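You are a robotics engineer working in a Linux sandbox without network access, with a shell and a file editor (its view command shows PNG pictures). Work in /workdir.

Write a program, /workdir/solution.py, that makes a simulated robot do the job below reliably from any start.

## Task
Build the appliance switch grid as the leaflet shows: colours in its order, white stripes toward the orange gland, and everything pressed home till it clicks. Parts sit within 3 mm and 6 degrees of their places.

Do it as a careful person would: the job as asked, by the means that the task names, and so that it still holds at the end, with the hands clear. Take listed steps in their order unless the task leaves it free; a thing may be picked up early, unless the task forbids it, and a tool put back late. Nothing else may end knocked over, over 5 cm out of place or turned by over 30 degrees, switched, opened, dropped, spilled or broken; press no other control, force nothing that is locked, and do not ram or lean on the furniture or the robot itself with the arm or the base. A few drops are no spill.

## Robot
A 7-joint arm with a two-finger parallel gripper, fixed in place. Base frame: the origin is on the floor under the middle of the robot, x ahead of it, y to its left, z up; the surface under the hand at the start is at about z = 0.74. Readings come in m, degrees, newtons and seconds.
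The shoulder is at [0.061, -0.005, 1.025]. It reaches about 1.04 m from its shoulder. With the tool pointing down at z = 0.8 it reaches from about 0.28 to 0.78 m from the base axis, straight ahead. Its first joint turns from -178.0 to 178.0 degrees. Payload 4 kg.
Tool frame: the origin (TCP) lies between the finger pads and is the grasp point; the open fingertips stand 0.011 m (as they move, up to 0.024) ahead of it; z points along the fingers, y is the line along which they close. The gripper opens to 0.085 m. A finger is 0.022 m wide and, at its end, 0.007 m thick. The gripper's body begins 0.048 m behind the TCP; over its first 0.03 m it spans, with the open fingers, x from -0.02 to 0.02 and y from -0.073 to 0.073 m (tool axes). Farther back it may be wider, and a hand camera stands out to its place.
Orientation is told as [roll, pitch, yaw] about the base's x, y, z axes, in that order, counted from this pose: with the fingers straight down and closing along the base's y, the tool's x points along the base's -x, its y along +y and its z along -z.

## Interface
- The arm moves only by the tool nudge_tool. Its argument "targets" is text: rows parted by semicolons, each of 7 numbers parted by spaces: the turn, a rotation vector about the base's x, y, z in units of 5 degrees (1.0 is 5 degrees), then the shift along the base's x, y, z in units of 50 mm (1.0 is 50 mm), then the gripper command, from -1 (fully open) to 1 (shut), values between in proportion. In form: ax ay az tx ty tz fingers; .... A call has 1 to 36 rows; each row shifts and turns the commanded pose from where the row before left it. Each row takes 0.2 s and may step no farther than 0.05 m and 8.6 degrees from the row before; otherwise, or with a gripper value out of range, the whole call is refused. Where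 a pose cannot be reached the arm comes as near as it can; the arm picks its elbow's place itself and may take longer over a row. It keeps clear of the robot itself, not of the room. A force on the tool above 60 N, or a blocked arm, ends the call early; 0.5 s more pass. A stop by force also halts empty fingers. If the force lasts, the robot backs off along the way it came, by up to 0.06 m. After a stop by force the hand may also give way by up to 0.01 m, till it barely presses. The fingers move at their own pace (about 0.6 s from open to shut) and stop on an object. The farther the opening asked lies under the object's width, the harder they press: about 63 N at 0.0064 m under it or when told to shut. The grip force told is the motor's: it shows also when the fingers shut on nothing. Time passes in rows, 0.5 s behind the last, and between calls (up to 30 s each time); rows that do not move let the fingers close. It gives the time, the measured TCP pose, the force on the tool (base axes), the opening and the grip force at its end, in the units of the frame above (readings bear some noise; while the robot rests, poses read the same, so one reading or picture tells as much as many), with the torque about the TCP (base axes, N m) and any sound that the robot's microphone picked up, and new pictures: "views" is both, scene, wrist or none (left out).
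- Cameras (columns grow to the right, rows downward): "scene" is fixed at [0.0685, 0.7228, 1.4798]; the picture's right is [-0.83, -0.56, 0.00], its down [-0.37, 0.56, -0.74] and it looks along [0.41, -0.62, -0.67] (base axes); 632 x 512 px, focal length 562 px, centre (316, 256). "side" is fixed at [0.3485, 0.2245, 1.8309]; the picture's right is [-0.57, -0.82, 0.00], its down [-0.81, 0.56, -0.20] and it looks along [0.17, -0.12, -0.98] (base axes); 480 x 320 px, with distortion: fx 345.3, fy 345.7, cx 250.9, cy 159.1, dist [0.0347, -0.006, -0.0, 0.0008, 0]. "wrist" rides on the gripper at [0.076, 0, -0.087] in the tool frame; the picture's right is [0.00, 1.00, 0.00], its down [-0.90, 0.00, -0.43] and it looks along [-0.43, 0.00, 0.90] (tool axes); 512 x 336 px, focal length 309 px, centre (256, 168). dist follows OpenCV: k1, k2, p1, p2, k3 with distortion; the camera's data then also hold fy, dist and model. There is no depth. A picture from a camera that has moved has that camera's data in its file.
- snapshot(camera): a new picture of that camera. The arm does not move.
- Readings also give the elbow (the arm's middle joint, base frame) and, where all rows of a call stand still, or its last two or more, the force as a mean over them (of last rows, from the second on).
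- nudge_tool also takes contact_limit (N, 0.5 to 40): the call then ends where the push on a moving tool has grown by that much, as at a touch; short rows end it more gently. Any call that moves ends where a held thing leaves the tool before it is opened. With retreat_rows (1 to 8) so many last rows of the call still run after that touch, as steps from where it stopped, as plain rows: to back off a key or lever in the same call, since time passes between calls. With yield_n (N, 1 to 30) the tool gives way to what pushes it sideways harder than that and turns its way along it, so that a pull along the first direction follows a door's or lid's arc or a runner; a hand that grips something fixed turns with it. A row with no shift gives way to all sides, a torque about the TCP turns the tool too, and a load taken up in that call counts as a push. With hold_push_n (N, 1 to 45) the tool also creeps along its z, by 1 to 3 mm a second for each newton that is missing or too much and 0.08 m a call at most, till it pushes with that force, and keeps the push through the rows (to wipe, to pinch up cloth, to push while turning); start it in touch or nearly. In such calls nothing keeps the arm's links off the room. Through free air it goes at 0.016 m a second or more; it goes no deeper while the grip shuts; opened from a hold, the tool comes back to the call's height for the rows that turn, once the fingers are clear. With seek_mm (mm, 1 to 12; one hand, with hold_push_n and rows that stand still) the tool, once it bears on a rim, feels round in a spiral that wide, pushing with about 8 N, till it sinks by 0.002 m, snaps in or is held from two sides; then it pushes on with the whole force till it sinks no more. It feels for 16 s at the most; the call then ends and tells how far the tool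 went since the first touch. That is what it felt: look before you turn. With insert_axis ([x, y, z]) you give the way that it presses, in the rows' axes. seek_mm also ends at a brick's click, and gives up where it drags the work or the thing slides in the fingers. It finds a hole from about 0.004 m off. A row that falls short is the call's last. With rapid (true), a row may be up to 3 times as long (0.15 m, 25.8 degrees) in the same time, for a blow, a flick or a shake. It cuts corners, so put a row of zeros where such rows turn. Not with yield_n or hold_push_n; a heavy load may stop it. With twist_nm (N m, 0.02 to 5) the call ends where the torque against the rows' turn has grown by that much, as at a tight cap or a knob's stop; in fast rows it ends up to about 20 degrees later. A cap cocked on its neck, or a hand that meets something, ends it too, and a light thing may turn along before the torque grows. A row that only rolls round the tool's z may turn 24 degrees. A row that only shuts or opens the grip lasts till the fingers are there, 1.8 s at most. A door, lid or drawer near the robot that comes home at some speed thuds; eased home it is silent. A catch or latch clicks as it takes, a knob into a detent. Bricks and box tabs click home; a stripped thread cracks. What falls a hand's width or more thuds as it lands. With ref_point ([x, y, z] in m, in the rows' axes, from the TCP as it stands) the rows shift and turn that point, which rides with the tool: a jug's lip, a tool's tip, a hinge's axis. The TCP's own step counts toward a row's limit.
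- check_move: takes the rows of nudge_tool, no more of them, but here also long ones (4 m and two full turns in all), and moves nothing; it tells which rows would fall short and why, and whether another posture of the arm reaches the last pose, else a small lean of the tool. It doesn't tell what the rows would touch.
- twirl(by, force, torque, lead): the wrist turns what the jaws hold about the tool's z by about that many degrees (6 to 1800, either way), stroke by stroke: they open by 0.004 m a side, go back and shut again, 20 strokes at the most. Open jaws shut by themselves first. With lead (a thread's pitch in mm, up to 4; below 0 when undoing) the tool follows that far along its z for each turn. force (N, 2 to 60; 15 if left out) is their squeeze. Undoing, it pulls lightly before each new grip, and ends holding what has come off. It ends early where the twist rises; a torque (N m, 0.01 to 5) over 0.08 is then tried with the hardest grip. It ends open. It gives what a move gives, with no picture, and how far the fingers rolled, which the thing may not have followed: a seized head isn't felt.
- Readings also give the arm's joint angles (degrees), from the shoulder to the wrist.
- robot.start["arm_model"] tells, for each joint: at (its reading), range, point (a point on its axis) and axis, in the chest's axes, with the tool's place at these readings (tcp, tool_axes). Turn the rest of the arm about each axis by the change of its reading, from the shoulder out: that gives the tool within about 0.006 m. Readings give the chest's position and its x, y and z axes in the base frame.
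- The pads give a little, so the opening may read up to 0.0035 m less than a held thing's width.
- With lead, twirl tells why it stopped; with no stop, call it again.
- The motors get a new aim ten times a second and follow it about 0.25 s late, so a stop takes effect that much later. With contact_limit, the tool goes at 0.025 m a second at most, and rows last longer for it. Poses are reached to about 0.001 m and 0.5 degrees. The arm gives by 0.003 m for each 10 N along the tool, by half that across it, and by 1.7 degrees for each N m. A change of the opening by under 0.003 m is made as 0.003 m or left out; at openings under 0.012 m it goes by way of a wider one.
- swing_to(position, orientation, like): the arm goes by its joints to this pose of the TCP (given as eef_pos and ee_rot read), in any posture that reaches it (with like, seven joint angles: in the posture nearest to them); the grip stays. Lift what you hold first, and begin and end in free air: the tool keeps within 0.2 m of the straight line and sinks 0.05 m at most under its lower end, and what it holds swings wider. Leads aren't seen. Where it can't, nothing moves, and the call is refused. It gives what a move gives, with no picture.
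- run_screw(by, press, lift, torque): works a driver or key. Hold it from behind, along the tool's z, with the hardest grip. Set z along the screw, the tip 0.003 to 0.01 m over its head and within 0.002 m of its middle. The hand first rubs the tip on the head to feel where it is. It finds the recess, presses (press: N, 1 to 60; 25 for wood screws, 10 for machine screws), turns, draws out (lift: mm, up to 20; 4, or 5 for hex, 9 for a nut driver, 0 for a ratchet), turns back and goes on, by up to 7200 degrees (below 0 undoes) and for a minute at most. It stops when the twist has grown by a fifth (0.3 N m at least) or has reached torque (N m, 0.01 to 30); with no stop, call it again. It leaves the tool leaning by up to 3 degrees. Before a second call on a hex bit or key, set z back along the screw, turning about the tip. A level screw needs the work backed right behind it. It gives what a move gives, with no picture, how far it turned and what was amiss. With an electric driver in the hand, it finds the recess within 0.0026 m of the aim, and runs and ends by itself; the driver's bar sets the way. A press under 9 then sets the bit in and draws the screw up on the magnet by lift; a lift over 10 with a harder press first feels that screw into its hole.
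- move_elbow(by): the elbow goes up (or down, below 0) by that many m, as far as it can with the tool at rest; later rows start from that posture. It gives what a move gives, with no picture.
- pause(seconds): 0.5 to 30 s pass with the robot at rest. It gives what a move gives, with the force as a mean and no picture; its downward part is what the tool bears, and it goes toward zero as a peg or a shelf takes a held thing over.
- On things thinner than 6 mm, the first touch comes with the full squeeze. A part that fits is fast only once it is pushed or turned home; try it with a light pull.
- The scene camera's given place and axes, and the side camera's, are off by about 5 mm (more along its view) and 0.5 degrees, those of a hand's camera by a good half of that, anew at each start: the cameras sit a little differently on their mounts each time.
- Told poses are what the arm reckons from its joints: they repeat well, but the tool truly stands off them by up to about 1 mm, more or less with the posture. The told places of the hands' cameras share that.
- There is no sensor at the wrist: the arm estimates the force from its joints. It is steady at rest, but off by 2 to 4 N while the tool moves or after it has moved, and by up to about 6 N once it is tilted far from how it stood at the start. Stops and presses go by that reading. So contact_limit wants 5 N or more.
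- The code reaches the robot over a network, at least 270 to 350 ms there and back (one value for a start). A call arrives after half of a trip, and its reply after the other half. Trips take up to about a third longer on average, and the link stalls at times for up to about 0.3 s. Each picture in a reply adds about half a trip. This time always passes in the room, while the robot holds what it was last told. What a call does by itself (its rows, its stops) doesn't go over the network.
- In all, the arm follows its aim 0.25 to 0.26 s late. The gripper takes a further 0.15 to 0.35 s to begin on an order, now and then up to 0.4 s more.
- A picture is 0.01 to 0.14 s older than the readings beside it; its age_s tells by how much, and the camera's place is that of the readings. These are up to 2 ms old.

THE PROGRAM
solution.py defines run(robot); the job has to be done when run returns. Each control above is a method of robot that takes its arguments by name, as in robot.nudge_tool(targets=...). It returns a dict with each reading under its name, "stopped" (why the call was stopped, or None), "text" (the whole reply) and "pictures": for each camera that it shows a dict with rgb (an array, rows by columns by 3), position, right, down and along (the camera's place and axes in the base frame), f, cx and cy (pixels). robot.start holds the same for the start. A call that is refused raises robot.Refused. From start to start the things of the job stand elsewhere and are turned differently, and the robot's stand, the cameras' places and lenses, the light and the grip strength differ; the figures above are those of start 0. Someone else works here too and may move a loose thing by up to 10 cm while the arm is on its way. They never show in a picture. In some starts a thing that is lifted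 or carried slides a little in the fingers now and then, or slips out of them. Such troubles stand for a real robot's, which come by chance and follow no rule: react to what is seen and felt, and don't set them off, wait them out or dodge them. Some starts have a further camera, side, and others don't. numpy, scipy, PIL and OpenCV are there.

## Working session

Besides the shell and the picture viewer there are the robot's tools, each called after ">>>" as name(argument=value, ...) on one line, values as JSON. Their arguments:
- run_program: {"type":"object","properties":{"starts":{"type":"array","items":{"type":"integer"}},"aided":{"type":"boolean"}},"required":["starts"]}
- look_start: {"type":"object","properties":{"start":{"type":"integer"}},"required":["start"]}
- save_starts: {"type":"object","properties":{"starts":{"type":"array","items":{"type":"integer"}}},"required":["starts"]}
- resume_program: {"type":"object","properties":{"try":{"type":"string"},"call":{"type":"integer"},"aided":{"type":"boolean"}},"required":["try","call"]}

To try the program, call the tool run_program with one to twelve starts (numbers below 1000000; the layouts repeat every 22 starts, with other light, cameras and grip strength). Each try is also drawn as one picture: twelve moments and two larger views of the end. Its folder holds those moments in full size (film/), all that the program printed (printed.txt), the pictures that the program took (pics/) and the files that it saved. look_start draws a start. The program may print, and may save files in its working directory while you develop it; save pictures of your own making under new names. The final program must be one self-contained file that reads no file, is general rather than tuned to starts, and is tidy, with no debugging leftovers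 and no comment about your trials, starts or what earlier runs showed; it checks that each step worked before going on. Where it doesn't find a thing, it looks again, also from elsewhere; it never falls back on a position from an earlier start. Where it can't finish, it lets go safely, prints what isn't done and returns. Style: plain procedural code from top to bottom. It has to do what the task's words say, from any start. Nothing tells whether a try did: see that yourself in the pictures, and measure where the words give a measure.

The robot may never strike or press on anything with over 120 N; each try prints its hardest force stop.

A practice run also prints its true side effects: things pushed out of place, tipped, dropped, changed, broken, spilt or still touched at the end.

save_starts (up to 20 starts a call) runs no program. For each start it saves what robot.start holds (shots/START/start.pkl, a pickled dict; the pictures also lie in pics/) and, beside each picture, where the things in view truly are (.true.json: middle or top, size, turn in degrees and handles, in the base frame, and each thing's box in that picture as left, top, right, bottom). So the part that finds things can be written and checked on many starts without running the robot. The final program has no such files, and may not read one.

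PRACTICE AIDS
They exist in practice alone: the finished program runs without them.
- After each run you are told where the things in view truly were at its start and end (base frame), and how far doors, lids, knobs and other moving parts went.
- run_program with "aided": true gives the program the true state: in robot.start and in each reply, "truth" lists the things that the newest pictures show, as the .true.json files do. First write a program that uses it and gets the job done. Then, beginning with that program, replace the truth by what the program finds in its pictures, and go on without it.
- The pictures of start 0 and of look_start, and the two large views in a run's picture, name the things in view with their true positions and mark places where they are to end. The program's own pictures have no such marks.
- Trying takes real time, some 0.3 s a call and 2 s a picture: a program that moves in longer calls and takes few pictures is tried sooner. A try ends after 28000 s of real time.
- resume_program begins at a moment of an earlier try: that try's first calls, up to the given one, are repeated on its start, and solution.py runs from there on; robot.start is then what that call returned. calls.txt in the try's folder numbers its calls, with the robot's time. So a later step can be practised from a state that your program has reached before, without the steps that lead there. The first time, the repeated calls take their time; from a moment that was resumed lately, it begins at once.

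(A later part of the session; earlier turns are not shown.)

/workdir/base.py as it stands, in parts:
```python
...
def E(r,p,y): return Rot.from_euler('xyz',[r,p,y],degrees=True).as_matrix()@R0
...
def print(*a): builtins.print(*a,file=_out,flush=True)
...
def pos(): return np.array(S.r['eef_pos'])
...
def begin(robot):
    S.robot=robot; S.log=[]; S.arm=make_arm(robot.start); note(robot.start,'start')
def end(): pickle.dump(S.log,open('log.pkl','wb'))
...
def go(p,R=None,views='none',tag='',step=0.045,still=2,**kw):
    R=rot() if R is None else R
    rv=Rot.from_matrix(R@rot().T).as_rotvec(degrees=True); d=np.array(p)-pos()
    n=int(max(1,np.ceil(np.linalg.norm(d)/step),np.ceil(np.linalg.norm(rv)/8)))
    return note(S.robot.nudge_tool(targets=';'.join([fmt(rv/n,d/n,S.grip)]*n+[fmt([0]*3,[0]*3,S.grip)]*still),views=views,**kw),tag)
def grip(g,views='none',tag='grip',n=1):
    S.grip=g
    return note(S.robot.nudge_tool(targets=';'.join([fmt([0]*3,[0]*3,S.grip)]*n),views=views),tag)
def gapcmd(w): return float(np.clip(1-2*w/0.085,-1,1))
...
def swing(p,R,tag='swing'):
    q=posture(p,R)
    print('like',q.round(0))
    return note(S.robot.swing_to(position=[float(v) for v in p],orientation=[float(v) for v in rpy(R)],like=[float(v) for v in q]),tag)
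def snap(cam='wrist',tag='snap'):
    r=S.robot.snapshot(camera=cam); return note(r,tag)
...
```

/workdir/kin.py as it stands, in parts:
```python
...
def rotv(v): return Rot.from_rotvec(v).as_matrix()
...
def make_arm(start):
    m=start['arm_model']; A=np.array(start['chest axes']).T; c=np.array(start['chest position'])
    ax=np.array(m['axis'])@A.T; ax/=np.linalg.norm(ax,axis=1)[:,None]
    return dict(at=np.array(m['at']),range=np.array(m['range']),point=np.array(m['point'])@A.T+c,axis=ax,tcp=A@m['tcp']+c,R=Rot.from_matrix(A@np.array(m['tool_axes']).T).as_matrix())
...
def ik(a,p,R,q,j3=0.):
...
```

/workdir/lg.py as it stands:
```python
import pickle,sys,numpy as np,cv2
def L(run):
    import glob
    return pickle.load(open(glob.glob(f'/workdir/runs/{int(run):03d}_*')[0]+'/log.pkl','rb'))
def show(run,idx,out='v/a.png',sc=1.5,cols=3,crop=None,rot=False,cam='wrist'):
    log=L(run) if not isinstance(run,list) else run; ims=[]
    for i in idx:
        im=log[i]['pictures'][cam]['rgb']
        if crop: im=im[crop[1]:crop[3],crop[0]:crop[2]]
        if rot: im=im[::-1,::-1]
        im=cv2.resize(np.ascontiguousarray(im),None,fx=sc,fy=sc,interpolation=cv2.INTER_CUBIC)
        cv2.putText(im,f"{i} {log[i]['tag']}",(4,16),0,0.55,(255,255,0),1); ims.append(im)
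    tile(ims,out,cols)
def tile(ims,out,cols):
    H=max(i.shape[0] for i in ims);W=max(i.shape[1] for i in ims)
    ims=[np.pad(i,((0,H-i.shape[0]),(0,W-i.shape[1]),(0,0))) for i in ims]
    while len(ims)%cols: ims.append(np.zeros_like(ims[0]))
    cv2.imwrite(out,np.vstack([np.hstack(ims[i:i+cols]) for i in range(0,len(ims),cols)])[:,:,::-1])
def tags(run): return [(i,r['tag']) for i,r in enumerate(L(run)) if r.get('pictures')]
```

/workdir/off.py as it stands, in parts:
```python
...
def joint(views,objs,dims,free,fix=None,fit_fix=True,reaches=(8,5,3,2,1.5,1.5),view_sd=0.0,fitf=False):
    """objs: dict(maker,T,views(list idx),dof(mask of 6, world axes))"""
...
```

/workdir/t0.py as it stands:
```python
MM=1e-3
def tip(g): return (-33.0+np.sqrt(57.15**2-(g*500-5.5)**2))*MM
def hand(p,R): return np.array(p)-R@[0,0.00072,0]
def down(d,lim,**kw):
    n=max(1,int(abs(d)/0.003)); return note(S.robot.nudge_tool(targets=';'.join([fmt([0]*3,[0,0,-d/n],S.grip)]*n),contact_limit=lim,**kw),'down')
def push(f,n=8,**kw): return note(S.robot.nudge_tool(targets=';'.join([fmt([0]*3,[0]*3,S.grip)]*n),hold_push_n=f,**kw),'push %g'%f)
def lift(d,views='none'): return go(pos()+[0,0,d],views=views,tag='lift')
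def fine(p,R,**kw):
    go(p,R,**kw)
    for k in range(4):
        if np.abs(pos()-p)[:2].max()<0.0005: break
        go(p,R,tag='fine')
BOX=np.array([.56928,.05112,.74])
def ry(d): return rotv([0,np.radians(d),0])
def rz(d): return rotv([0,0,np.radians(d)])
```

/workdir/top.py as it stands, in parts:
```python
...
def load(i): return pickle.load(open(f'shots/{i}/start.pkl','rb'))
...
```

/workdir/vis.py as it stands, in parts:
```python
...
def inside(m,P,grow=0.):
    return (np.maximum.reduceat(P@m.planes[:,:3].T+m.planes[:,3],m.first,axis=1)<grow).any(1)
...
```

>>> run_program(starts=[0])

```text
start 0: the program crashed; ended at 29 s after 13 calls; force stops 0; side effects: gs frame0 is still touched; picture: runs/007_start0/film.png
truly, at the start (base frame, m): brown fuse middle [0.67, -0.182, 0.753], turned -90.0 degrees; brown fuse middle [0.67, -0.272, 0.753], turned -90.0 degrees; black fuse middle [0.67, -0.137, 0.753], turned -90.0 degrees; red fuse middle [0.67, -0.227, 0.753], turned -90.0 degrees; grid frame middle [0.398, 0.1, 0.745], turned -55.0 degrees; grid frame middle [0.326, 0.326, 0.745], turned -64.0 degrees; washer switch middle [0.317, -0.106, 0.752], turned 86.0 degrees; fridge switch middle [0.602, -0.134, 0.752], turned -165.0 degrees; hood switch middle [0.354, -0.209, 0.752], turned -38.0 degrees; hob switch middle [0.528, -0.206, 0.752], turned 156.0 degrees; fuse holder middle [0.684, -0.062, 0.752], turned -161.0 degrees; fuse holder middle [0.693, 0.15, 0.752], turned -43.0 degrees; fuse holder middle [0.602, -0.246, 0.752], turned 89.0 degrees; fuse holder middle [0.47, -0.29, 0.752], turned -99.0 degrees; fuse cap middle [0.497, 0.221, 0.748], turned 16.0 degrees; fuse cap middle [0.466, 0.274, 0.748], turned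 -8.0 degrees
truly, at the end (base frame, m): grid frame middle [0.6, 0.051, 0.804], turned -90.0 degrees; grid frame middle [0.326, 0.326, 0.745], turned -64.0 degrees; washer switch middle [0.317, -0.106, 0.752], turned 86.0 degrees; fridge switch middle [0.602, -0.134, 0.752], turned -165.0 degrees; hood switch middle [0.354, -0.209, 0.752], turned -38.0 degrees; hob switch middle [0.528, -0.206, 0.752], turned 156.0 degrees; fuse holder middle [0.684, -0.062, 0.752], turned -161.0 degrees; fuse holder middle [0.693, 0.15, 0.752], turned -43.0 degrees; fuse holder middle [0.602, -0.246, 0.752], turned 89.0 degrees; fuse holder middle [0.47, -0.29, 0.752], turned -99.0 degrees; fuse cap middle [0.497, 0.221, 0.748], turned 16.0 degrees; fuse cap middle [0.466, 0.274, 0.748], turned -8.0 degrees; fuse cap middle [0.705, 0.06, 0.748], turned 138.0 degrees; fuse cap middle [0.718, 0.406, 0.748], turned -116.0 degrees; cover plate middle [0.555, 0.422, 0.773], turned -90.0 degrees; leaflet middle [0.858, 0.027, 0.873], turned -87.0 degrees
Traceback (most recent call last):
  File "solution.py", line 96, in run
    R=E(0,0,180); go(hand(BOX+[dx,0,.11],R),R); fine(hand(BOX+[dx,0,.046+.0015+tip(.061)+.013],R),R); snap()
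                                                                                                      ~~~~^^
  File "solution.py", line 69, in snap
    r=S.robot.snapshot(camera=cam); return note(r,tag)
                                           ~~~~^^^^^^^
  File "solution.py", line 40, in note
    print(len(S.log)-1,tag,r['clock'],r['eef_pos'],r['ee_rot'],'F',r.get('mean force',r['wrist_force']),'gap',r['finger_gap'],r['finger_force'],'q',r['joint angles'],r['stopped'] or '',extra or '')
                           ~^^^^^^^^^
KeyError: 'clock'
```

```bash
cd /workdir; sed 's/q \[[^]]*\]//' runs/007*/out.txt | cut -c1-330
```

```text
0 start 0.0 [0.509, -0.1421, 1.0413] [0.0, 0.0, 0.1] F [0.0, 0.0, 0.0] gap 0.0851 0.0   
like [ 17.  17.   0. 117.  -0.  46.  18.]
1 swing 9.2 [0.3969, 0.1012, 0.9005] [0.0, 0.1, -145.5] F [0.4, 0.3, 0.3] gap 0.0851 0.2   
2 grip 10.7 [0.3962, 0.1023, 0.9002] [-0.1, 0.1, -145.6] F [0.14, -0.3, 0.61] gap 0.072 0.1   
3  12.5 [0.3966, 0.1014, 0.7897] [-0.1, -0.2, -145.1] F [0.68, 0.84, -0.84] gap 0.072 0.0   
4  14.2 [0.3957, 0.1016, 0.7607] [0.2, 0.1, -145.5] F [0.31, -0.18, -0.31] gap 0.072 0.1   
5 fine 15.7 [0.3972, 0.1014, 0.7609] [0.2, 0.2, -145.5] F [-0.41, -0.71, 1.45] gap 0.072 0.0   
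6 fine 17.2 [0.3968, 0.1024, 0.7607] [-0.4, -0.3, -145.5] F [0.1, 0.08, 0.6] gap 0.072 0.0   
7 fine 18.7 [0.3959, 0.1017, 0.7609] [0.2, 0.2, -145.0] F [1.23, 0.82, -0.02] gap 0.0724 0.1   
8 grip 20.7 [0.3959, 0.1016, 0.7602] [0.2, 0.2, -145.0] F [0.57, 1.05, 0.56] gap 0.0612 62.3   
9 lift 22.5 [0.3957, 0.1014, 0.8509] [0.2, 0.2, -145.0] F [-0.32, 0.12, 1.11] gap 0.0612 62.3   
10  24.9 [0.5998, 0.0523, 0.8494] [0.1, 0.0, 179.9] F [0.31, 1.59, 0.21] gap 0.0612 62.7   
11  26.3 [0.5985, 0.0517, 0.8187] [-0.1, 0.0, 179.9] F [0.23, 1.59, -1.41] gap 0.0612 62.3   
12 fine 27.8 [0.5997, 0.0517, 0.8189] [-0.1, 0.0, 179.9] F [-0.21, 0.49, -0.27] gap 0.0612 62.3   
```

```bash
cd /workdir; sed -i "s/r=S.robot.snapshot(camera=cam); return note(r,tag)/r=S.robot.snapshot(camera=cam); return note(dict(S.r,pictures=r['pictures']),tag)/" base.py
cat >> t0.py <<'E'
def frames():
    for c,yaw,dx in (([.39676,.1012],-55.4,.03),([.325,.327],-64,-.03)):
        R=E(0,0,yaw-90); z=.7407+.0015+tip(.061)
        swing(hand(c+[.90],R),R); grip(gapcmd(.072)); go(hand(c+[.79],R),R,'wrist'); fine(hand(c+[z],R),R); grip(1,'wrist'); lift(.09,'wrist')
        R=E(0,0,180); go(hand(BOX+[dx,0,.11],R),R); fine(hand(BOX+[dx,0,.046+.0015+tip(.061)+.013],R),R); snap()
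        down(.016,8); push(15); push(30); push(45,views='wrist'); grip(gapcmd(.072)); lift(.06,'wrist'); lift(.05)
def module(o,yaw,dx,dy):
    o=np.array(o); M=rz(yaw)@ry(-85); a=np.radians(40)
    u=np.array([np.cos(a),0,np.sin(a)]); x=np.array([-np.sin(a),0,np.cos(a)]); G=np.c_[x,np.cross(-u,x),-u]; g=np.array([-5,0,11.6])*MM+u*tip(.026)
    R=M@G; p=hand(o+M@g,R)
    swing(p+[0,0,.12],R); grip(gapcmd(.04)); go(p+M@u*.035,R,'wrist'); fine(p,R); grip(1,'wrist'); lift(.07,'wrist')
    M=rz(yaw); R=M@G; o=np.array([o[0],o[1],.7407+.024]); p=hand(o+M@g,R)
    go(p+[0,0,.07],R,'wrist'); go(p+[0,0,.004],R); down(.008,5); grip(gapcmd(.04),'wrist'); go(pos()+M@u*.04,R,'wrist'); lift(.06)
    R=E(0,0,yaw); p=hand(o+[0,0,.004+tip(.026)],R); go(p+[0,0,.1],R); go(p+[0,0,.03],R,'wrist'); fine(p,R); grip(1,'wrist'); lift(.12,'wrist')
    R=E(0,0,180); go(pos(),R); R=E(0,0,270); p=hand(BOX+[dx,dy,.056+.004+tip(.026)],R)
    go(p+[0,0,.06],R); fine(p+[0,0,.028],R); snap(); down(.032,8); push(15); push(30); push(45,views='wrist'); grip(gapcmd(.036)); lift(.04,'wrist'); lift(.08)
E
cat > e4.py <<'E'
def run(robot):
    begin(robot)
    try:
        frames()
        module([.53039,-.20627,.75304],156.5,.03,-.042)
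        module([.60087,-.25008,.7535],88.8,-.03,-.042)
    finally: end()
E
cat base.py t0.py e4.py > solution.py
```

```text
(no output)
```

>>> run_program(starts=[0])

```text
start 0: the program crashed; ended at 72 s after 34 calls; force stops 0; side effects: none; picture: runs/008_start0/film.png
truly, at the start (base frame, m): brown fuse middle [0.67, -0.182, 0.753], turned -90.0 degrees; brown fuse middle [0.67, -0.272, 0.753], turned -90.0 degrees; black fuse middle [0.67, -0.137, 0.753], turned -90.0 degrees; red fuse middle [0.67, -0.227, 0.753], turned -90.0 degrees; grid frame middle [0.398, 0.1, 0.745], turned -55.0 degrees; grid frame middle [0.326, 0.326, 0.745], turned -64.0 degrees; washer switch middle [0.317, -0.106, 0.752], turned 86.0 degrees; fridge switch middle [0.602, -0.134, 0.752], turned -165.0 degrees; hood switch middle [0.354, -0.209, 0.752], turned -38.0 degrees; hob switch middle [0.528, -0.206, 0.752], turned 156.0 degrees; fuse holder middle [0.684, -0.062, 0.752], turned -161.0 degrees; fuse holder middle [0.693, 0.15, 0.752], turned -43.0 degrees; fuse holder middle [0.602, -0.246, 0.752], turned 89.0 degrees; fuse holder middle [0.47, -0.29, 0.752], turned -99.0 degrees; fuse cap middle [0.497, 0.221, 0.748], turned 16.0 degrees; fuse cap middle [0.466, 0.274, 0.748], turned -8.0 degrees
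truly, at the end (base frame, m): grid frame middle [0.6, 0.05, 0.791], turned -90.0 degrees; grid frame middle [0.54, 0.05, 0.791], turned -90.0 degrees; washer switch middle [0.317, -0.106, 0.752], turned 86.0 degrees; fridge switch middle [0.602, -0.134, 0.752], turned -165.0 degrees; hood switch middle [0.354, -0.209, 0.752], turned -38.0 degrees; hob switch middle [0.528, -0.206, 0.752], turned 156.0 degrees; fuse holder middle [0.684, -0.062, 0.752], turned -161.0 degrees; fuse holder middle [0.693, 0.15, 0.752], turned -43.0 degrees; fuse holder middle [0.602, -0.246, 0.752], turned 89.0 degrees; fuse holder middle [0.47, -0.29, 0.752], turned -99.0 degrees; fuse cap middle [0.497, 0.221, 0.748], turned 16.0 degrees; fuse cap middle [0.466, 0.274, 0.748], turned -8.0 degrees; fuse cap middle [0.705, 0.06, 0.748], turned 138.0 degrees; fuse cap middle [0.718, 0.406, 0.748], turned -116.0 degrees; cover plate middle [0.555, 0.422, 0.773], turned -90.0 degrees; leaflet middle [0.858, 0.027, 0.873], turned -87.0 degrees
Traceback (most recent call last):
  File "solution.py", line 111, in run
    module([.53039,-.20627,.75304],156.5,.03,-.042)
    ~~~~~~^^^^^^^^^^^^^^^^^^^^^^^^^^^^^^^^^^^^^^^^^
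  File "solution.py", line 101, in module
    swing(p+[0,0,.12],R); grip(gapcmd(.04)); go(p+M@u*.035,R,'wrist'); fine(p,R); grip(1,'wrist'); lift(.07,'wrist')
    ~~~~~^^^^^^^^^^^^^^^
  File "solution.py", line 67, in swing
    return note(S.robot.swing_to(position=[float(v) for v in p],orientation=[float(v) for v in rpy(R)],like=[float(v) for v in q]),tag)
                ~~~~~~~~~~~~~~~~^^^^^^^^^^^^^^^^^^^^^^^^^^^^^^^^^^^^^^^^^^^^^^^^^^^^^^^^^^^^^^^^^^^^^^^^^^^^^^^^^^^^^^^^^^^^^^^^^^
Refused: it found no way there; nothing moved
```

```bash
cd /workdir; sed 's/q \[[^]]*\]//' runs/008*/out.txt | grep -E "down|push|grip|\['" | cut -c1-330
```

```text
2 grip 10.7 [0.3961, 0.1017, 0.9002] [0.1, 0.0, -145.4] F [0.28, -0.05, 0.68] gap 0.072 0.0   
5 grip 16.2 [0.3967, 0.1021, 0.7609] [-0.3, 0.1, -145.4] F [0.06, -0.19, 1.81] gap 0.0612 62.4   
11 down 26.0 [0.6002, 0.0509, 0.8084] [-0.3, 0.1, 179.9] F [-0.8, 0.2, 1.6] gap 0.0612 62.1  stopped in row 5: the force on the tool changed by as much as was asked; the commanded pose now lies on the row's line, as far along as the tool got ["stopped in row 5: the force on the tool changed by as much as was asked; the commanded
12 push 15 28.5 [0.6004, 0.0509, 0.8083] [-0.2, 0.2, -179.7] F [-3.32, -1.12, 13.42] gap 0.0612 62.5   
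13 push 30 30.9 [0.5995, 0.0507, 0.8073] [-0.1, 0.5, -179.8] F [-9.98, -2.38, 27.88] gap 0.0612 62.9   ['heard: snap']
14 push 45 33.4 [0.6004, 0.0505, 0.8048] [0.1, 0.7, -179.8] F [-14.87, -2.33, 42.7] gap 0.0612 63.5   
15 grip 35.8 [0.6003, 0.0505, 0.8048] [0.1, 0.7, -179.8] F [-0.32, 0.72, 1.63] gap 0.0724 0.0   
19 grip 43.2 [0.3244, 0.3275, 0.9001] [0.2, 0.1, -154.1] F [0.76, 0.63, -0.45] gap 0.0724 0.0   
22 grip 48.9 [0.325, 0.3277, 0.7613] [0.2, 0.1, -153.6] F [-0.33, 0.83, 1.85] gap 0.0612 62.5   
27 down 57.7 [0.5399, 0.051, 0.8088] [0.1, 0.1, 179.8] F [0.4, -1.2, 0.7] gap 0.0612 62.4  stopped in row 5: the force on the tool changed by as much as was asked; the commanded pose now lies on the row's line, as far along as the tool got ["stopped in row 5: the force on the tool changed by as much as was asked; the commanded p
28 push 15 60.1 [0.5403, 0.051, 0.8086] [0.1, 0.1, 179.8] F [-3.16, -1.6, 13.66] gap 0.0612 62.5   
29 push 30 62.6 [0.5404, 0.0508, 0.8083] [0.1, 0.2, -180.0] F [-7.98, -2.35, 28.75] gap 0.0612 62.8   
30 push 45 65.1 [0.5405, 0.0506, 0.8049] [0.0, 0.6, 179.8] F [-10.57, -3.61, 42.23] gap 0.0612 62.7   ['heard: snap']
31 grip 67.6 [0.5404, 0.0506, 0.8048] [0.1, 0.6, 179.8] F [0.7, 0.88, 0.9] gap 0.0724 0.1   
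```

```bash
cd /workdir; cat > reach.py <<'E'
from kin import *
import pickle
s=pickle.load(open('shots/0/start.pkl','rb'));a=make_arm(s)
def tool(az,tilt,yaw):
    b=np.radians(az); return rotv(np.radians(tilt)*np.array([np.sin(b),-np.cos(b),0]))@E(0,0,yaw)
for tilt in (0,20,35,50,65):
  print('tilt',tilt)
  for r in (.3,.35,.4,.5,.6,.7,.8,.85,.9):
    row=[]
    for az in (0,30,60,90,120,150,180):
        out=[]
        for z in (.77,.87):
            best=-99
            for j3 in (0,30,-30):
                q,e=ik(a,np.array([r,0,z]),tool(az,tilt,180),[0,30,0,90,0,60,0],j3)
                if e<1e-3: best=max(best,np.minimum(q-a['range'][:,0],a['range'][:,1]-q)[:6].min())
            out.append('%3d'%best)
        row.append('/'.join(out))
    print(r,' '.join(row),sep='\t')
E
python3 reach.py
```

```text
tilt 0
0.3	  1/  8   1/  8   1/  8   1/  8   1/  8   1/  8   1/  8
0.35	 10/ 16  10/ 16  10/ 16  10/ 16  10/ 16  10/ 16  10/ 16
0.4	 19/ 24  19/ 24  19/ 24  19/ 24  19/ 24  19/ 24  19/ 24
0.5	 38/ 43  38/ 43  38/ 43  38/ 43  38/ 43  38/ 43  38/ 43
0.6	 59/ 58  59/ 58  59/ 58  59/ 58  59/ 58  59/ 58  59/ 58
0.7	 56/ 44  56/ 44  56/ 44  56/ 44  56/ 44  56/ 44  56/ 44
0.8	-99/-99 -99/-99 -99/-99 -99/-99 -99/-99 -99/-99 -99/-99
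0.85	-99/-99 -99/-99 -99/-99 -99/-99 -99/-99 -99/-99 -99/-99
0.9	-99/-99 -99/-99 -99/-99 -99/-99 -99/-99 -99/-99 -99/-99
tilt 20
0.3	-20/ -9 -14/ -5  -5/  1   4/ 10  12/ 17  18/ 22  19/ 24
0.35	 -9/ -1  -5/  1   3/  8  13/ 18  21/ 26  27/ 31  29/ 33
0.4	  0/  5   3/  8  11/ 16  21/ 26  30/ 34  36/ 40  39/ 43
0.5	 17/ 22  21/ 25  29/ 33  40/ 44  50/ 53  56/ 43  53/ 40
0.6	 36/ 40  40/ 44  49/ 53  61/ 57  52/ 41  40/ 29  37/ 25
0.7	 58/ 61  62/ 65  69/ 61  53/ 42  32/ 20   4/-99 -99/-99
0.8	 60/ 55  54/ 50  37/ 31 -99/-99 -99/-99 -99/-99 -99/-99
0.85	 41/ 36  34/ 27 -99/-99 -99/-99 -99/-99 -99/-99 -99/-99
0.9	  2/-99 -99/-99 -99/-99 -99/-99 -99/-99 -99/-99 -99/-99
tilt 35
0.3	-99/-26 -24/-15  -4/  0  10/ 13  22/ 25  30/ 32  33/ 35
0.35	-28/-17 -14/ -9   2/  5  18/ 21  31/ 33  40/ 42  43/ 40
0.4	-14/ -9  -6/ -1  10/ 13  26/ 29  40/ 42  50/ 38  46/ 34
0.5	  4/  7  11/ 13  26/ 28  44/ 46  52/ 41  35/ 25  30/ 20
0.6	 22/ 25  29/ 31  45/ 47  63/ 53  36/ 27  15/  5   6/ -4
0.7	 42/ 44  48/ 51  66/ 69  47/ 38 -99/-99 -99/-99 -99/-99
0.8	 64/ 66  66/ 69  48/ 44 -99/-99 -99/-99 -99/-99 -99/-99
0.85	 64/ 64  57/ 55  24/ 18 -99/-99 -99/-99 -99/-99 -99/-99
0.9	 50/ 48  38/ 35 -99/-99 -99/-99 -99/-99 -99/-99 -99/-99
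tilt 50
0.3	-99/-99 -20/-22   1/  0  18/ 18  33/ 32  42/ 36  43/ 31
0.35	-99/-99 -16/-17   6/  5  25/ 25  41/ 41  40/ 30  35/ 24
0.4	-26/-28  -9/-10  12/ 12  33/ 33  49/ 39  33/ 23  27/ 17
0.5	 -5/ -5   5/  5  26/ 26  50/ 50  37/ 28  15/  8   7/  0
0.6	 12/ 12  22/ 21  44/ 43  53/ 46  19/ 12 -99/-99 -99/-99
0.7	 30/ 30  40/ 40  62/ 64  38/ 32 -99/-99 -99/-99 -99/-99
0.8	 50/ 50  60/ 61  52/ 52 -99/-99 -99/-99 -99/-99 -99/-99
0.85	 62/ 62  60/ 70  32/ 32 -99/-99 -99/-99 -99/-99 -99/-99
0.9	 59/ 68  55/ 56 -99/-99 -99/-99 -99/-99 -99/-99 -99/-99
tilt 65
0.3	-42/-99  -9/-19   9/  4  27/ 24  43/ 37  31/ 24  27/ 18
0.35	-38/-99  -8/-17  13/  8  34/ 30  41/ 33  24/ 17  18/ 10
0.4	-20/-99  -5/-12  18/ 13  41/ 37  35/ 28  16/ 10   9/  2
0.5	 -6/-15   5/  0  30/ 27  51/ 45  21/ 16  -5/ -9 -21/-23
0.6	  8/  3  20/ 16  46/ 43  41/ 37  -5/ -4 -99/-99 -99/-99
0.7	 26/ 22  37/ 34  51/ 62  25/ 24 -99/-99 -99/-99 -99/-99
0.8	 44/ 40  53/ 53  47/ 54 -99/-99 -99/-99 -99/-99 -99/-99
0.85	 54/ 51  55/ 64  32/ 36 -99/-99 -99/-99 -99/-99 -99/-99
0.9	 56/ 63  51/ 62 -99/-99 -99/-99 -99/-99 -99/-99 -99/-99
```

```bash
mkdir -p /workdir/src; cd /workdir/src; cat > p1.py <<'E'
"""Build the appliance switch grid: frames, switches, fuse holders, fuses, caps, cover plate.

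Parts are found by fitting their edges in the hand camera's pictures. Poses are 4 x 4
matrices in the base frame, in metres; the shapes of the parts are written in millimetres.
"""
from types import SimpleNamespace

import cv2
import numpy as np
from numpy.linalg import inv, norm
from scipy.spatial import ConvexHull
from scipy.spatial.transform import Rotation

MM = 0.001
X, Y, Z = np.eye(3)
TOOL_DOWN = np.diag([-1.0, 1.0, -1.0])
FULL_OPENING = 0.085

S = SimpleNamespace()  # what the program knows: the robot, its last reply, the things seen


class Stuck(Exception):
    """The job cannot go on; the message says why."""


# ---------------------------------------------------------------- poses

def pose(R=np.eye(3), p=(0, 0, 0)):
    T = np.eye(4)
    T[:3, :3], T[:3, 3] = R, p
    return T


def turn(axis, degrees=1.0):
    return Rotation.from_rotvec(np.multiply(axis, degrees), degrees=True).as_matrix()


def turn_between(A, B):
    """Rotation vector, in degrees about the base's axes, that takes pose A to pose B."""
    return Rotation.from_matrix(B[:3, :3] @ A[:3, :3].T).as_rotvec(degrees=True)


def moved(T, shift=(0, 0, 0), spin=(0, 0, 0)):
    return pose(turn(spin) @ T[:3, :3], T[:3, 3] + shift)


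def apply(T, points):
    return np.asarray(points) @ T[:3, :3].T + T[:3, 3]


def heading(v):
    return np.degrees(np.arctan2(v[1], v[0]))


def angle(a, b):
    return np.degrees(np.arctan2(norm(np.cross(a, b)), np.dot(a, b)))


def wrapped(degrees):
    return (degrees + 180) % 360 - 180


def apart(A, B):
    return norm(A[:2, 3] - B[:2, 3])


# ---------------------------------------------------------------- shapes: unions of convex solids

def block(xs, ys, zs):
    return np.array([[x, y, z] for x in xs for y in ys for z in zs], float)


def stack(*levels):
    """A centred solid from (half x, half y, z) levels."""
    return np.vstack([block((-x, x), (-y, y), (z,)) for x, y, z in levels])


def lathe(*levels, at=(0, 0), sides=24):
    """A round solid from (radius, z) levels."""
    a = np.arange(sides) * 2 * np.pi / sides
    return np.vstack([np.c_[at[0] + r * np.cos(a), at[1] + r * np.sin(a), np.full(sides, z)] for r, z in levels])


def four_windows(half_length, half_window, ys, zs):
    """The bars and ends around a row of four windows."""
    ends = [-half_length] + [x + s * half_window for x in (-42, -14, 14, 42) for s in (-1, 1)] + [half_length]
    return [block(ends[k:k + 2], ys, zs) for k in range(0, 10, 2)]


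def distance_to(shape, points):
    """How far points (in the shape's frame) lie outside it, or a little less; negative inside."""
    heights = points @ shape.planes[:, :3].T + shape.planes[:, 3]
    return np.maximum.reduceat(heights, shape.first, axis=1).min(axis=1)


def make_shape(solids, spacing):
    """Face planes of the solids, and points along the edges that show on their union."""
    solids = [solid * MM for solid in solids]
    planes, rows = [], []
    for solid in solids:
        hull = ConvexHull(solid)
        planes.append(hull.equations[np.unique(hull.equations.round(5) + 0.0, axis=0, return_index=True)[1]])
        for face, corners in enumerate(hull.simplices):
            for k, other in enumerate(hull.neighbors[face]):
                n1, n2 = hull.equations[face, :3], hull.equations[other, :3]
                if other > face and n1 @ n2 < 0.9999:
                    a, b = solid[np.delete(corners, k)]
                    count = max(1, int(norm(b - a) / MM / spacing))
                    rows += [[a + (b - a) * (i + 0.5) / count, (b - a) / norm(b - a), n1, n2] for i in range(count)]
    corners = np.vstack(solids)
    shape = SimpleNamespace(solids=solids, corners=corners, planes=np.vstack(planes),
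                            first=np.cumsum([0] + [len(p) for p in planes[:-1]]),
                            middle=(corners.min(0) + corners.max(0)) / 2, radius=norm(np.ptp(corners, axis=0)) / 2)
    points, along, n1, n2 = np.array(rows).transpose(1, 0, 2)
    cos = (n1 * n2).sum(1, keepdims=True)
    a, b = [(u - cos * v) / np.maximum(1 - cos ** 2, 0.3) * 0.1 * MM for u, v in ((n1, n2), (n2, n1))]
    shows = sum(distance_to(shape, points + probe) < 0 for probe in (a - b, b - a, a + b)) % 2 == 0
    shape.points, shape.along, shape.n1, shape.n2 = points[shows], along[shows], n1[shows], n2[shows]
    shape.sharp = cos[shows, 0] < 0.9
    return shape


def make_shapes():
    """The kit. The box's gland points along its x; a row of modules runs along a frame's x."""
    both = (-1, 1)
    box = [stack((95, 95, 0), (95, 95, 12)), stack((69.5, 69.5, 12), (69.5, 69.5, 15)),
           lathe((10, 72.5), (10, 93), at=(30, 0), sides=16)[:, ::-1]]
    frame = four_windows(56.7, 11.5, (-21.75, 21.75), (0, 10))
    plate = [stack((73.5, 16, 13), (73.5, 16, 16))]
    flanges = []
    for s in both:
        box += [block((s * 69.5, s * 72.5), (-72.5, 72.5), (12, 51.8)),
                block((-69.5, 69.5), (s * 69.5, s * 72.5), (12, 51.8)),
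                block((-69.5, 69.5), (s * 54.9, s * 69.5), (12, 46))]
        box += [lathe((2.4, 46), (2.4, 54), (1.3, 55.5), at=(s * 30, t * 60), sides=12) for t in both]
        box += [lathe((3.8, 12), (3.8, 13), at=(s * 84, t * 84), sides=12) for t in both]
        frame += [block((-66, 66), (s * 21.75, s * 27), (0, 10)), block((s * 63.3, s * 66), (-21.75, 21.75), (0, 10))]
        frame += [block((s * 56.7, s * 63.3), (t * 3.4, t * 21.75), (0, 10)) for t in both]
        plate += four_windows(73.5, 11.35, (s * 16, s * 44), (13, 16))
        plate += [block((-73.5, 73.5), (s * 44, s * 73.5), (13, 16)),
                  block((s * 70.5, s * 73.5), (-73.5, 73.5), (0, 13)),
                  block((-70.5, 70.5), (s * 70.5, s * 73.5), (0, 13))]
        flanges.append(block((-12.5, 12.5), (s * 13, s * 24.9), (0, 3)))
    body = stack((8.8, 19, -24), (10.75, 21, -22), (10.75, 21, 0))
    switch = [body, *flanges, stack((10.75, 13, 0), (10.75, 13, 12.3), (9.5, 11.8, 13.5)),
              stack((8.25, 9.25, 13), (8.25, 9.25, 15.7))]
    holder = [body, *flanges, stack((10.3, 12.9, 0), (10.3, 12.9, 13.5))]
    rack = [stack((90, 14, 0), (90, 14, 9.5))] + [lathe((3.8, 9), (3.8, 10.3), at=(s * 83, 0), sides=12) for s in both]
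    return dict(box=make_shape(box, 4), frame=make_shape(frame, 3), plate=make_shape(plate, 4),
                switch=make_shape(switch, 1.5), holder=make_shape(holder, 1.5), rack=make_shape(rack, 3),
                fuse=make_shape([lathe((3.1, 0), (3.1, 25.3))], 1.5),
                cap=make_shape([lathe((8.3, 0), (8.3, 14.3), (7.4, 15.4))], 1.5),
                leaflet=make_shape([block((-190, 190), (0, 300), (-2, 0))], 8))


def tip_ahead(gap):
    """How far the fingertips stand ahead of the TCP at this opening."""
    return np.sqrt(0.05715 ** 2 - (gap / 2 - 0.0055) ** 2) - 0.033


def finger_pads(gap):
    h, tip = gap / 2 / MM, tip_ahead(gap) / MM
    side = [(11, -37.5), (11, -3), (10.1, -0.9), (8, 0)]
    return [np.array([[a * x, s * y, tip + z] for x, z in side for a in (-1, 1) for y in (h, h + 6.6)]) for s in (-1, 1)]


def finger_links(gap):
    h, tip = gap / 2 / MM, tip_ahead(gap) / MM
    solids = []
    for s in (-1, 1):
        solids += [np.vstack([block((-7, 7), (s * (h + 6), s * (h + 10)), (tip - 4,)),
                              block((-7, 7), (s * (h + 6), s * (h + 15)), (tip - 37,))]),
                   np.vstack([block((-14, 14), (s * h, s * (h + 16)), (tip - 34,)),
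                              block((-20, 20), (s * h, s * (h + 30)), (tip - 48,)),
                              block((-20, 20), (s * 5, s * (64 + h / 4.7)), (-52, -80))])]
    return solids


def hand_body():
    """Palm, wrist and the two cameras that stand out on the tool's +x side."""
    return [lathe((44, -78), (44, -150), (50, -170), (50, -340), sides=16),
            block((30, 105), (-25, 25), (-125, -76)), block((30, 85), (-48, 48), (-200, -150))]
E
cat > p2.py <<'E'


# ---------------------------------------------------------------- the arm's reach

def read_arm(start):
    model = start["arm_model"]
    points = np.array(model["point"])
    chest = pose(np.array(start["chest axes"]).T, start["chest position"])
    S.shoulder = apply(chest, [points[0, 0], points[0, 1], points[1, 2]])
    S.upper_arm, S.forearm = norm(points[3] - points[1]), norm(points[5] - points[3])
    S.wrist_length = norm(model["tcp"] - points[5])
    S.joint_range = np.array(model["range"], float)
    S.joint_range[4] = -130, 130  # stay on one side of the wrist's straight position
    S.joint_range[5, 0] = 5


def joints_for(T):
    """Joint angles that reach T with the elbow up, and the degrees to spare at the tightest joint."""
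    wrist = T[:3, 3] - S.wrist_length * T[:3, 2] - S.shoulder
    a, b, c = S.upper_arm, S.forearm, norm(wrist)
    bend = np.arccos(np.clip((c * c - a * a - b * b) / (2 * a * b), -1, 1))
    lean = np.arctan2(norm(wrist[:2]), wrist[2]) - np.arctan2(b * np.sin(bend), a + b * np.cos(bend))
    q1, q2, q4 = heading(wrist), np.degrees(lean), np.degrees(bend)
    R = (turn(Z, q1) @ turn(Y, q2 + q4)).T @ T[:3, :3]
    q = np.array([q1, q2, 0, q4, -heading(R[:, 2]), angle(R[:, 2], Z), heading([R[2, 0], R[2, 1]])])
    spare = np.minimum(q - S.joint_range[:, 0], S.joint_range[:, 1] - q)
    spare[3] = min(spare[3], q4 - 14)
    return q, spare.min()


def pose_at(q):
    upper = turn(Z, q[0]) @ turn(Y, q[1])
    fore = upper @ turn(Y, q[3])
    R = fore @ turn(Z, -q[4]) @ turn(Y, q[5]) @ turn(Z, 180 - q[6])
    return pose(R, S.shoulder + S.upper_arm * upper[:, 2] + S.forearm * fore[:, 2] + S.wrist_length * R[:, 2])


def spare_reach(*poses):
    return min(joints_for(T)[1] for T in poses)


# ---------------------------------------------------------------- room around the hand

def hand_points(gap):
    """Points on the hand at this opening, each with the room that it needs around it."""
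    key = round(gap / MM / 2)
    if key not in S.hand_cache:
        gap = key * 2 * MM
        groups = [(finger_pads(gap), 4, 0), (finger_links(gap)[::2], 6, 0), (finger_links(gap)[1::2], 10, 3),
                  (hand_body(), 16, 8)]
        clouds = [(make_shape(solids, spacing).points, room) for solids, spacing, room in groups]
        S.hand_cache[key] = (np.vstack([c for c, _ in clouds]),
                             np.concatenate([np.full(len(c), room * MM) for c, room in clouds]))
    return S.hand_cache[key]


def room_around(points, needed, things):
    room = np.full(len(points), 0.1)
    for thing in things:
        shape = S.shapes[thing.kind]
        local = apply(inv(thing.T), points)
        near = norm(local - shape.middle, axis=1) < shape.radius + 0.04
        if near.any():
            room[near] = np.minimum(room[near], distance_to(shape, local[near]))
    return (room - needed).min()


def hand_room(H, gap, things, load=None):
    """The room between the hand at H (with its load) and the things, and its height over the bench."""
    points, needed = hand_points(gap)
    if load is not None:
        extra = apply(load.held, S.shapes[load.kind].points[::4])
        points, needed = np.vstack([points, extra]), np.r_[needed, np.zeros(len(extra))]
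    points = apply(H, points)
    return room_around(points, needed, things), (points[:, 2] - needed).min() - S.bench


def others(*left_out):
    return [t for t in S.things if t is not S.load and not any(t is other for other in left_out)]


# ---------------------------------------------------------------- moving

def told_pose():
    R = Rotation.from_euler("xyz", S.reply["ee_rot"], degrees=True).as_matrix()
    return pose(R @ TOOL_DOWN, S.reply["eef_pos"])


def hand():
    """Where the middle between the fingers is."""
    return told_pose() @ S.hand_offset


def take_aim():
    S.aim, S.landings = hand(), 1


def line(A, B, step=0.045):
    shift, spin = B[:3, 3] - A[:3, 3], turn_between(A, B)
    count = int(max(norm(shift) / step, norm(spin) / 7.5)) + 1
    return [moved(A, shift * k / count, spin * k / count) for k in range(1, count + 1)]


def nudge(poses, **options):
    """Send the hand through the poses. Tells whether it got to the last one."""
    rows, last = [], S.aim
    for T in poses:
        shift = (T @ inv(S.hand_offset) - last @ inv(S.hand_offset))[:3, 3]
        rows.append(" ".join(f"{v:.5f}" for v in (*turn_between(last, T) / 5, *shift / 0.05, S.fingers)))
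        last = T
    S.reply = S.robot.nudge_tool(targets=";".join(rows), **options)
    miss, twist = (hand() - last)[:3, 3], turn_between(last, hand())
    if S.reply["stopped"] or "hold_push_n" in options or norm(miss) > 0.003 or norm(twist) > 2:
        take_aim()
        return False
    # Each move lands a little off the commanded pose; the mean of the landings tells where that is.
    if norm((last - S.aim)[:3, 3]) > MM:
        S.landings = min(S.landings + 1, 6)
        last = moved(last, miss / S.landings, twist / S.landings)
    S.aim = last
    return True


def follow(waypoints, step=0.045, **options):
    poses = [T for A, B in zip([S.aim] + waypoints, waypoints) for T in line(A, B, step)]
    return all(nudge(poses[k:k + 36], **options) for k in range(0, len(poses), 36))


def set_opening(gap):
    S.fingers = float(np.clip(1 - 2 * gap / FULL_OPENING, -1, 1))
    nudge([S.aim])


def opening():
    return S.reply["finger_gap"]


def pulled_in(T, radius=0.56):
    out = (T[:3, 3] - S.shoulder) * (1, 1, 0)
    return moved(T, -out * max(0, 1 - radius / norm(out)))


def route(goal):
    """Waypoints to the goal along which the hand and its load stay clear, or None."""
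    start, things = S.aim, others()
    ways = [[start, goal], [start, pulled_in(start), goal], [start, pulled_in(goal), goal],
            [start, pulled_in(start), pulled_in(goal), goal]]
    best = None
    for way in ways:
        qs = [joints_for(T)[0] for T in way]
        qs[0][6] = S.reply["joint angles"][6] + wrapped(qs[0][6] - S.reply["joint angles"][6])
        path = [start]
        for qa, qb, B in zip(qs, qs[1:], way[1:]):
            count = int(np.abs((qb - qa) * (2, 2, 0, 2, 1, 1, 1)).max() / 7) + 1
            path += [pose_at(qa + (qb - qa) * k / count) for k in range(1, count)] + [B]
        heights = []
        for T in path:
            for rise in np.arange(0, 0.3, 0.01):
                room, height = hand_room(moved(T, rise * Z), opening(), things, S.load)
                if room > 0.015 and height > 0.044:
                    break
            heights.append(T[2, 3] + rise)
        heights = [max(heights[max(0, k - 1):k + 2]) for k in range(len(path))]
        rises = [h - T[2, 3] for T, h in zip(path, heights)]
        path = [moved(T, rise * Z) for T, rise in zip(path, rises)]
        cost = max(rises) + 0.02 * len(way) + any(joints_for(T)[0][3] < 8 for T in path)
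        if best is None or cost < best[0]:
            best = cost, path + [goal]
        if cost < 0.15:
            break
    return best[1] if best[0] < 0.35 else None


def raise_elbow():
    if abs(S.reply["joint angles"][2]) > 20:
        S.reply = S.robot.move_elbow(by=0.3)
        take_aim()


def travel(goal, **options):
    """Go to the goal through free air. Tells whether the hand got there with what it held."""
    for _ in range(3):
        path = route(goal)
        if path is None:
            return False
        if follow(path, **options):
            return True
        if S.load is not None and not still_held():
            return False
        raise_elbow()
    return False


def still_held():
    return abs(opening() - S.load.width) < 0.004 and S.reply["finger_force"] > 5
E
cat > dev.py <<'E'


# ======== development wrapper (not part of the final file)
import pickle as _pickle, time as _time, builtins as _b
_out = open('out.txt', 'w')
LOG = []
def dbg(*a): _b.print(f'[{len(LOG)-1}]', *a, file=_out, flush=True)
print = dbg
np.set_printoptions(precision=4, suppress=True, linewidth=220)
_known = ('clock','eef_pos','ee_rot','wrist_force','mean force','ft_torque','finger_gap','finger_force','joint angles','elbow','chest position','chest axes',"joints allow a turn about the tool's z of")
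class _Spy:
    def __init__(self, robot):
        self.robot, self.start, self.Refused = robot, robot.start, robot.Refused
        LOG.append(dict(robot.start, tag='start')); self.calls = open('moves.txt', 'w'); self.spent = 0
    def __getattr__(self, name):
        def call(**kw):
            import sys
            f = sys._getframe(1); tag = []
            while f and f.f_code.co_name not in ('run', '_run'): tag.append(f.f_code.co_name); f = f.f_back
            t = _time.time(); r = getattr(self.robot, name)(**kw); self.spent += _time.time() - t
            full = dict({k: v for k, v in LOG[-1].items() if k not in ('pictures', 'state')}, **r); full['tag'] = '<'.join(x for x in tag if x not in ('nudge', 'follow', '<genexpr>'))
            LOG.append(full)
            extra = [l[:150] for l in r.get('text', '').split('\n') if l.split(':')[0] not in _known]
            opts = {k: v for k, v in kw.items() if k != 'targets'}
            _b.print(len(LOG) - 1, full['tag'][:50], opts or '', full['clock'], full['eef_pos'], full['ee_rot'], 'F', full.get('mean force') if 'mean force' in r else full['wrist_force'], 'g', full['finger_gap'], full['finger_force'], 'q', [int(a) for a in full['joint angles']], extra or '', file=self.calls, flush=True)
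            return r
        return call
_run = run
def run(robot):
    t = _time.time(); spy = _Spy(robot)
    try: _run(spy)
    finally:
        dbg('real time', round(_time.time() - t), 'in calls', round(spy.spent), 'pictures', sum(bool(r.get('pictures')) for r in LOG))
        _pickle.dump(LOG, open('log.pkl', 'wb'))
E
cat > x1.py <<'E'


def camera_pose(target, distance, bearing, slant):
    """Hand pose whose camera looks at the target; the camera is on the hand's `bearing` side."""
    R = turn(Z, bearing + 180) @ turn(Y, slant + 25.5) @ TOOL_DOWN
    return pose(R, target - R @ (S.mount[:3, 3] + distance * S.mount[:3, 2]))

def run(robot):
    S.robot, S.reply, S.hand_offset, S.hand_cache, S.things, S.load, S.bench, S.fingers = robot, robot.start, np.eye(4), {}, [], None, 0.74, -1.
    S.shapes = make_shapes(); read_arm(robot.start); take_aim()
    pic = robot.start['pictures']['wrist']
    S.mount = inv(told_pose()) @ pose(np.c_[pic['right'], pic['down'], pic['along']], pic['position'])
    print(joints_for(hand()), S.reply['joint angles'], pose_at(joints_for(hand())[0]) - hand())
    for k, (r, b, sl) in enumerate([(.45, -45, 0), (.45, 0, 0), (.45, 45, 0), (.78, 42, 15), (.78, 14, 15), (.78, -14, 15), (.78, -42, 15)]):
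        T = camera_pose(S.shoulder * (1, 1, 0) + turn(Z, b) @ X * (r - .06) + Z * S.bench, 0.46, b, sl)
        print(T[:3, 3], joints_for(T))
        print(travel(T), S.reply['joint angles'])
        raise_elbow()
        robot.snapshot(camera='wrist')
E
cat p1.py p2.py x1.py dev.py > ../solution.py
```

```text
(no output)
```

>>> run_program(starts=[1])

```text
start 1: the program ran to its end; ended at 34 s after 18 calls; force stops 0; side effects: none; picture: runs/009_start1/film.png
truly, at the start (base frame, m): brown fuse middle [0.77, -0.083, 0.753], turned -90.0 degrees; brown fuse middle [0.77, -0.173, 0.753], turned -90.0 degrees; black fuse middle [0.77, -0.038, 0.753], turned -90.0 degrees; red fuse middle [0.77, -0.128, 0.753], turned -90.0 degrees; grid frame middle [0.476, 0.393, 0.745], turned 149.0 degrees; grid frame middle [0.645, 0.317, 0.745], turned -9.0 degrees; washer switch middle [0.556, -0.211, 0.752], turned -175.0 degrees; fridge switch middle [0.408, 0.007, 0.752], turned 99.0 degrees; hood switch middle [0.551, 0.125, 0.752], turned -11.0 degrees; hob switch middle [0.657, -0.308, 0.752], turned 115.0 degrees; fuse holder middle [0.704, 0.008, 0.752], turned -92.0 degrees; fuse holder middle [0.492, 0.03, 0.752], turned -25.0 degrees; fuse holder middle [0.786, 0.042, 0.752], turned 70.0 degrees; fuse holder middle [0.561, -0.06, 0.752], turned -1.0 degrees; fuse cap middle [0.858, 0.473, 0.748], turned -15.0 degrees; fuse cap middle [0.727, 0.389, 0.748], turned -175.0 degrees
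truly, at the end (base frame, m): brown fuse middle [0.77, -0.173, 0.753], turned -90.0 degrees; grid frame middle [0.476, 0.393, 0.745], turned 149.0 degrees; grid frame middle [0.645, 0.317, 0.745], turned -9.0 degrees; washer switch middle [0.556, -0.211, 0.752], turned -175.0 degrees; fridge switch middle [0.408, 0.007, 0.752], turned 99.0 degrees; hood switch middle [0.551, 0.125, 0.752], turned -11.0 degrees; hob switch middle [0.657, -0.308, 0.752], turned 115.0 degrees; fuse holder middle [0.704, 0.008, 0.752], turned -92.0 degrees; fuse holder middle [0.492, 0.03, 0.752], turned -25.0 degrees; fuse holder middle [0.786, 0.042, 0.752], turned 70.0 degrees; fuse holder middle [0.561, -0.06, 0.752], turned -1.0 degrees; fuse cap middle [0.858, 0.473, 0.748], turned -15.0 degrees; fuse cap middle [0.727, 0.389, 0.748], turned -175.0 degrees; fuse cap middle [0.551, 0.264, 0.748], turned 95.0 degrees; fuse cap middle [0.848, 0.578, 0.748], turned -109.0 degrees; cover plate middle [0.655, 0.522, 0.773], turned -90.0 degrees
```

```bash
cd /workdir; cat runs/009*/out.txt | cut -c1-200; cat runs/009*/moves.txt | cut -c1-220 | head -8; python3 -c "
from lg import *
show(9,[i for i,t in tags(9)],sc=0.9,cols=4,cam='wrist')"
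```

```text
[0] (array([ -16.0222,   15.4255,    0.    ,   92.0872,    0.1008,   72.4595, -163.9081]), np.float64(11.09189662111794)) [21.9, 19.8, 52.7, 93.3, -16.1, 74.9, -146.5] [[ 0.  0. -0. -0.]
 [ 0.  0.  0.  0.]
 [ 0.  0.  0.  0.]
 [ 0.  0.  0.  0.]]
[0] [ 0.3127 -0.2543  1.089 ] (array([-45.2838, -11.1919,   0.    , 113.9111,  -0.1555,  51.7812,   0.3523]), np.float64(31.088897210485115))
[1] True [16.6, -19.7, 43.4, 115.2, 25.0, 56.3, -26.6]
[3] [ 0.4184 -0.0013  1.089 ] (array([ -0.2838, -11.1919,   0.    , 113.9111,  -0.1555,  51.7812,   0.3523]), np.float64(31.088897210485115))
[4] True [26.7, -12.7, 20.7, 114.5, 9.1, 52.4, -9.6]
[6] [0.3142 0.2524 1.089 ] (array([ 44.7162, -11.1919,   0.    , 113.9111,  -0.1555,  51.7812,   0.3523]), np.float64(31.08889721048513))
[7] True [47.9, -11.2, 3.1, 113.9, 0.3, 52.0, 0.0]
[8] [0.506  0.3998 1.0689] (array([41.8395, 15.187 ,  0.    , 98.5624, -0.2398, 25.7509,  0.338 ]), np.float64(20.75088380252683))
[9] True [44.4, 15.1, 3.6, 98.8, -3.3, 25.4, 3.4]
[10] [0.6416 0.1436 1.0689] (array([13.8395, 15.187 ,  0.    , 98.5624, -0.2398, 25.7509,  0.338 ]), np.float64(20.750883802526886))
[11] True [24.6, 15.1, 14.1, 99.1, -11.1, 25.9, 9.8]
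[12] [ 0.6411 -0.1462  1.0689] (array([-14.1605,  15.187 ,   0.    ,  98.5624,  -0.2398,  25.7509,   0.338 ]), np.float64(20.75088380252683))
[13] True [2.1, 15.4, 21.3, 99.0, -16.2, 26.9, 14.3]
[15] [ 0.5045 -0.4019  1.0689] (array([-42.1605,  15.187 ,   0.    ,  98.5624,  -0.2398,  25.7509,   0.338 ]), np.float64(20.750883802526825))
[16] True [-18.7, 16.2, 30.8, 99.3, -23.4, 27.8, 20.7]
[18] real time 21 in calls 20 pictures 8
1 travel  6.1 [0.313, -0.2535, 1.0886] [0.0, 25.7, 135.2] F [1.0, -0.6, 0.9] g 0.0853 0.1 q [16, -19, 43, 115, 25, 56, -26] 
2 raise_elbow {'by': 0.3} 7.6 [0.3131, -0.2536, 1.0885] [0.0, 25.6, 135.1] F [0.9, -0.9, 0.5] g 0.0853 0.1 q [7, -17, 38, 115, 20, 54, -21] ['out of reach, approached as far as the arm can: row 1']
3  {'camera': 'wrist'} 7.6 [0.3131, -0.2536, 1.0885] [0.0, 25.6, 135.1] F [0.9, -0.9, 0.5] g 0.0853 0.1 q [7, -17, 38, 115, 20, 54, -21] ['taken']
4 travel  11.8 [0.418, -0.0014, 1.0889] [0.4, 25.4, 179.9] F [1.3, 0.0, 0.3] g 0.0853 0.0 q [26, -12, 20, 114, 9, 52, -9] 
5 raise_elbow {'by': 0.3} 13.0 [0.4179, -0.0018, 1.0889] [0.3, 25.4, 179.9] F [1.3, 0.0, 0.3] g 0.0853 0.1 q [26, -12, 20, 114, 9, 52, -9] ['out of reach, approached as far as the arm can: row 1']
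6  {'camera': 'wrist'} 13.0 [0.4179, -0.0018, 1.0889] [0.3, 25.4, 179.9] F [1.3, 0.0, 0.3] g 0.0853 0.1 q [26, -12, 20, 114, 9, 52, -9] ['taken']
7 travel  17.4 [0.3141, 0.252, 1.0889] [-0.3, 25.3, -135.2] F [0.7, 0.3, -1.1] g 0.0853 0.1 q [47, -11, 3, 113, 0, 52, 0] 
8  {'camera': 'wrist'} 17.4 [0.3141, 0.252, 1.0889] [-0.3, 25.3, -135.2] F [0.7, 0.3, -1.1] g 0.0853 0.1 q [47, -11, 3, 113, 0, 52, 0] ['taken']
```

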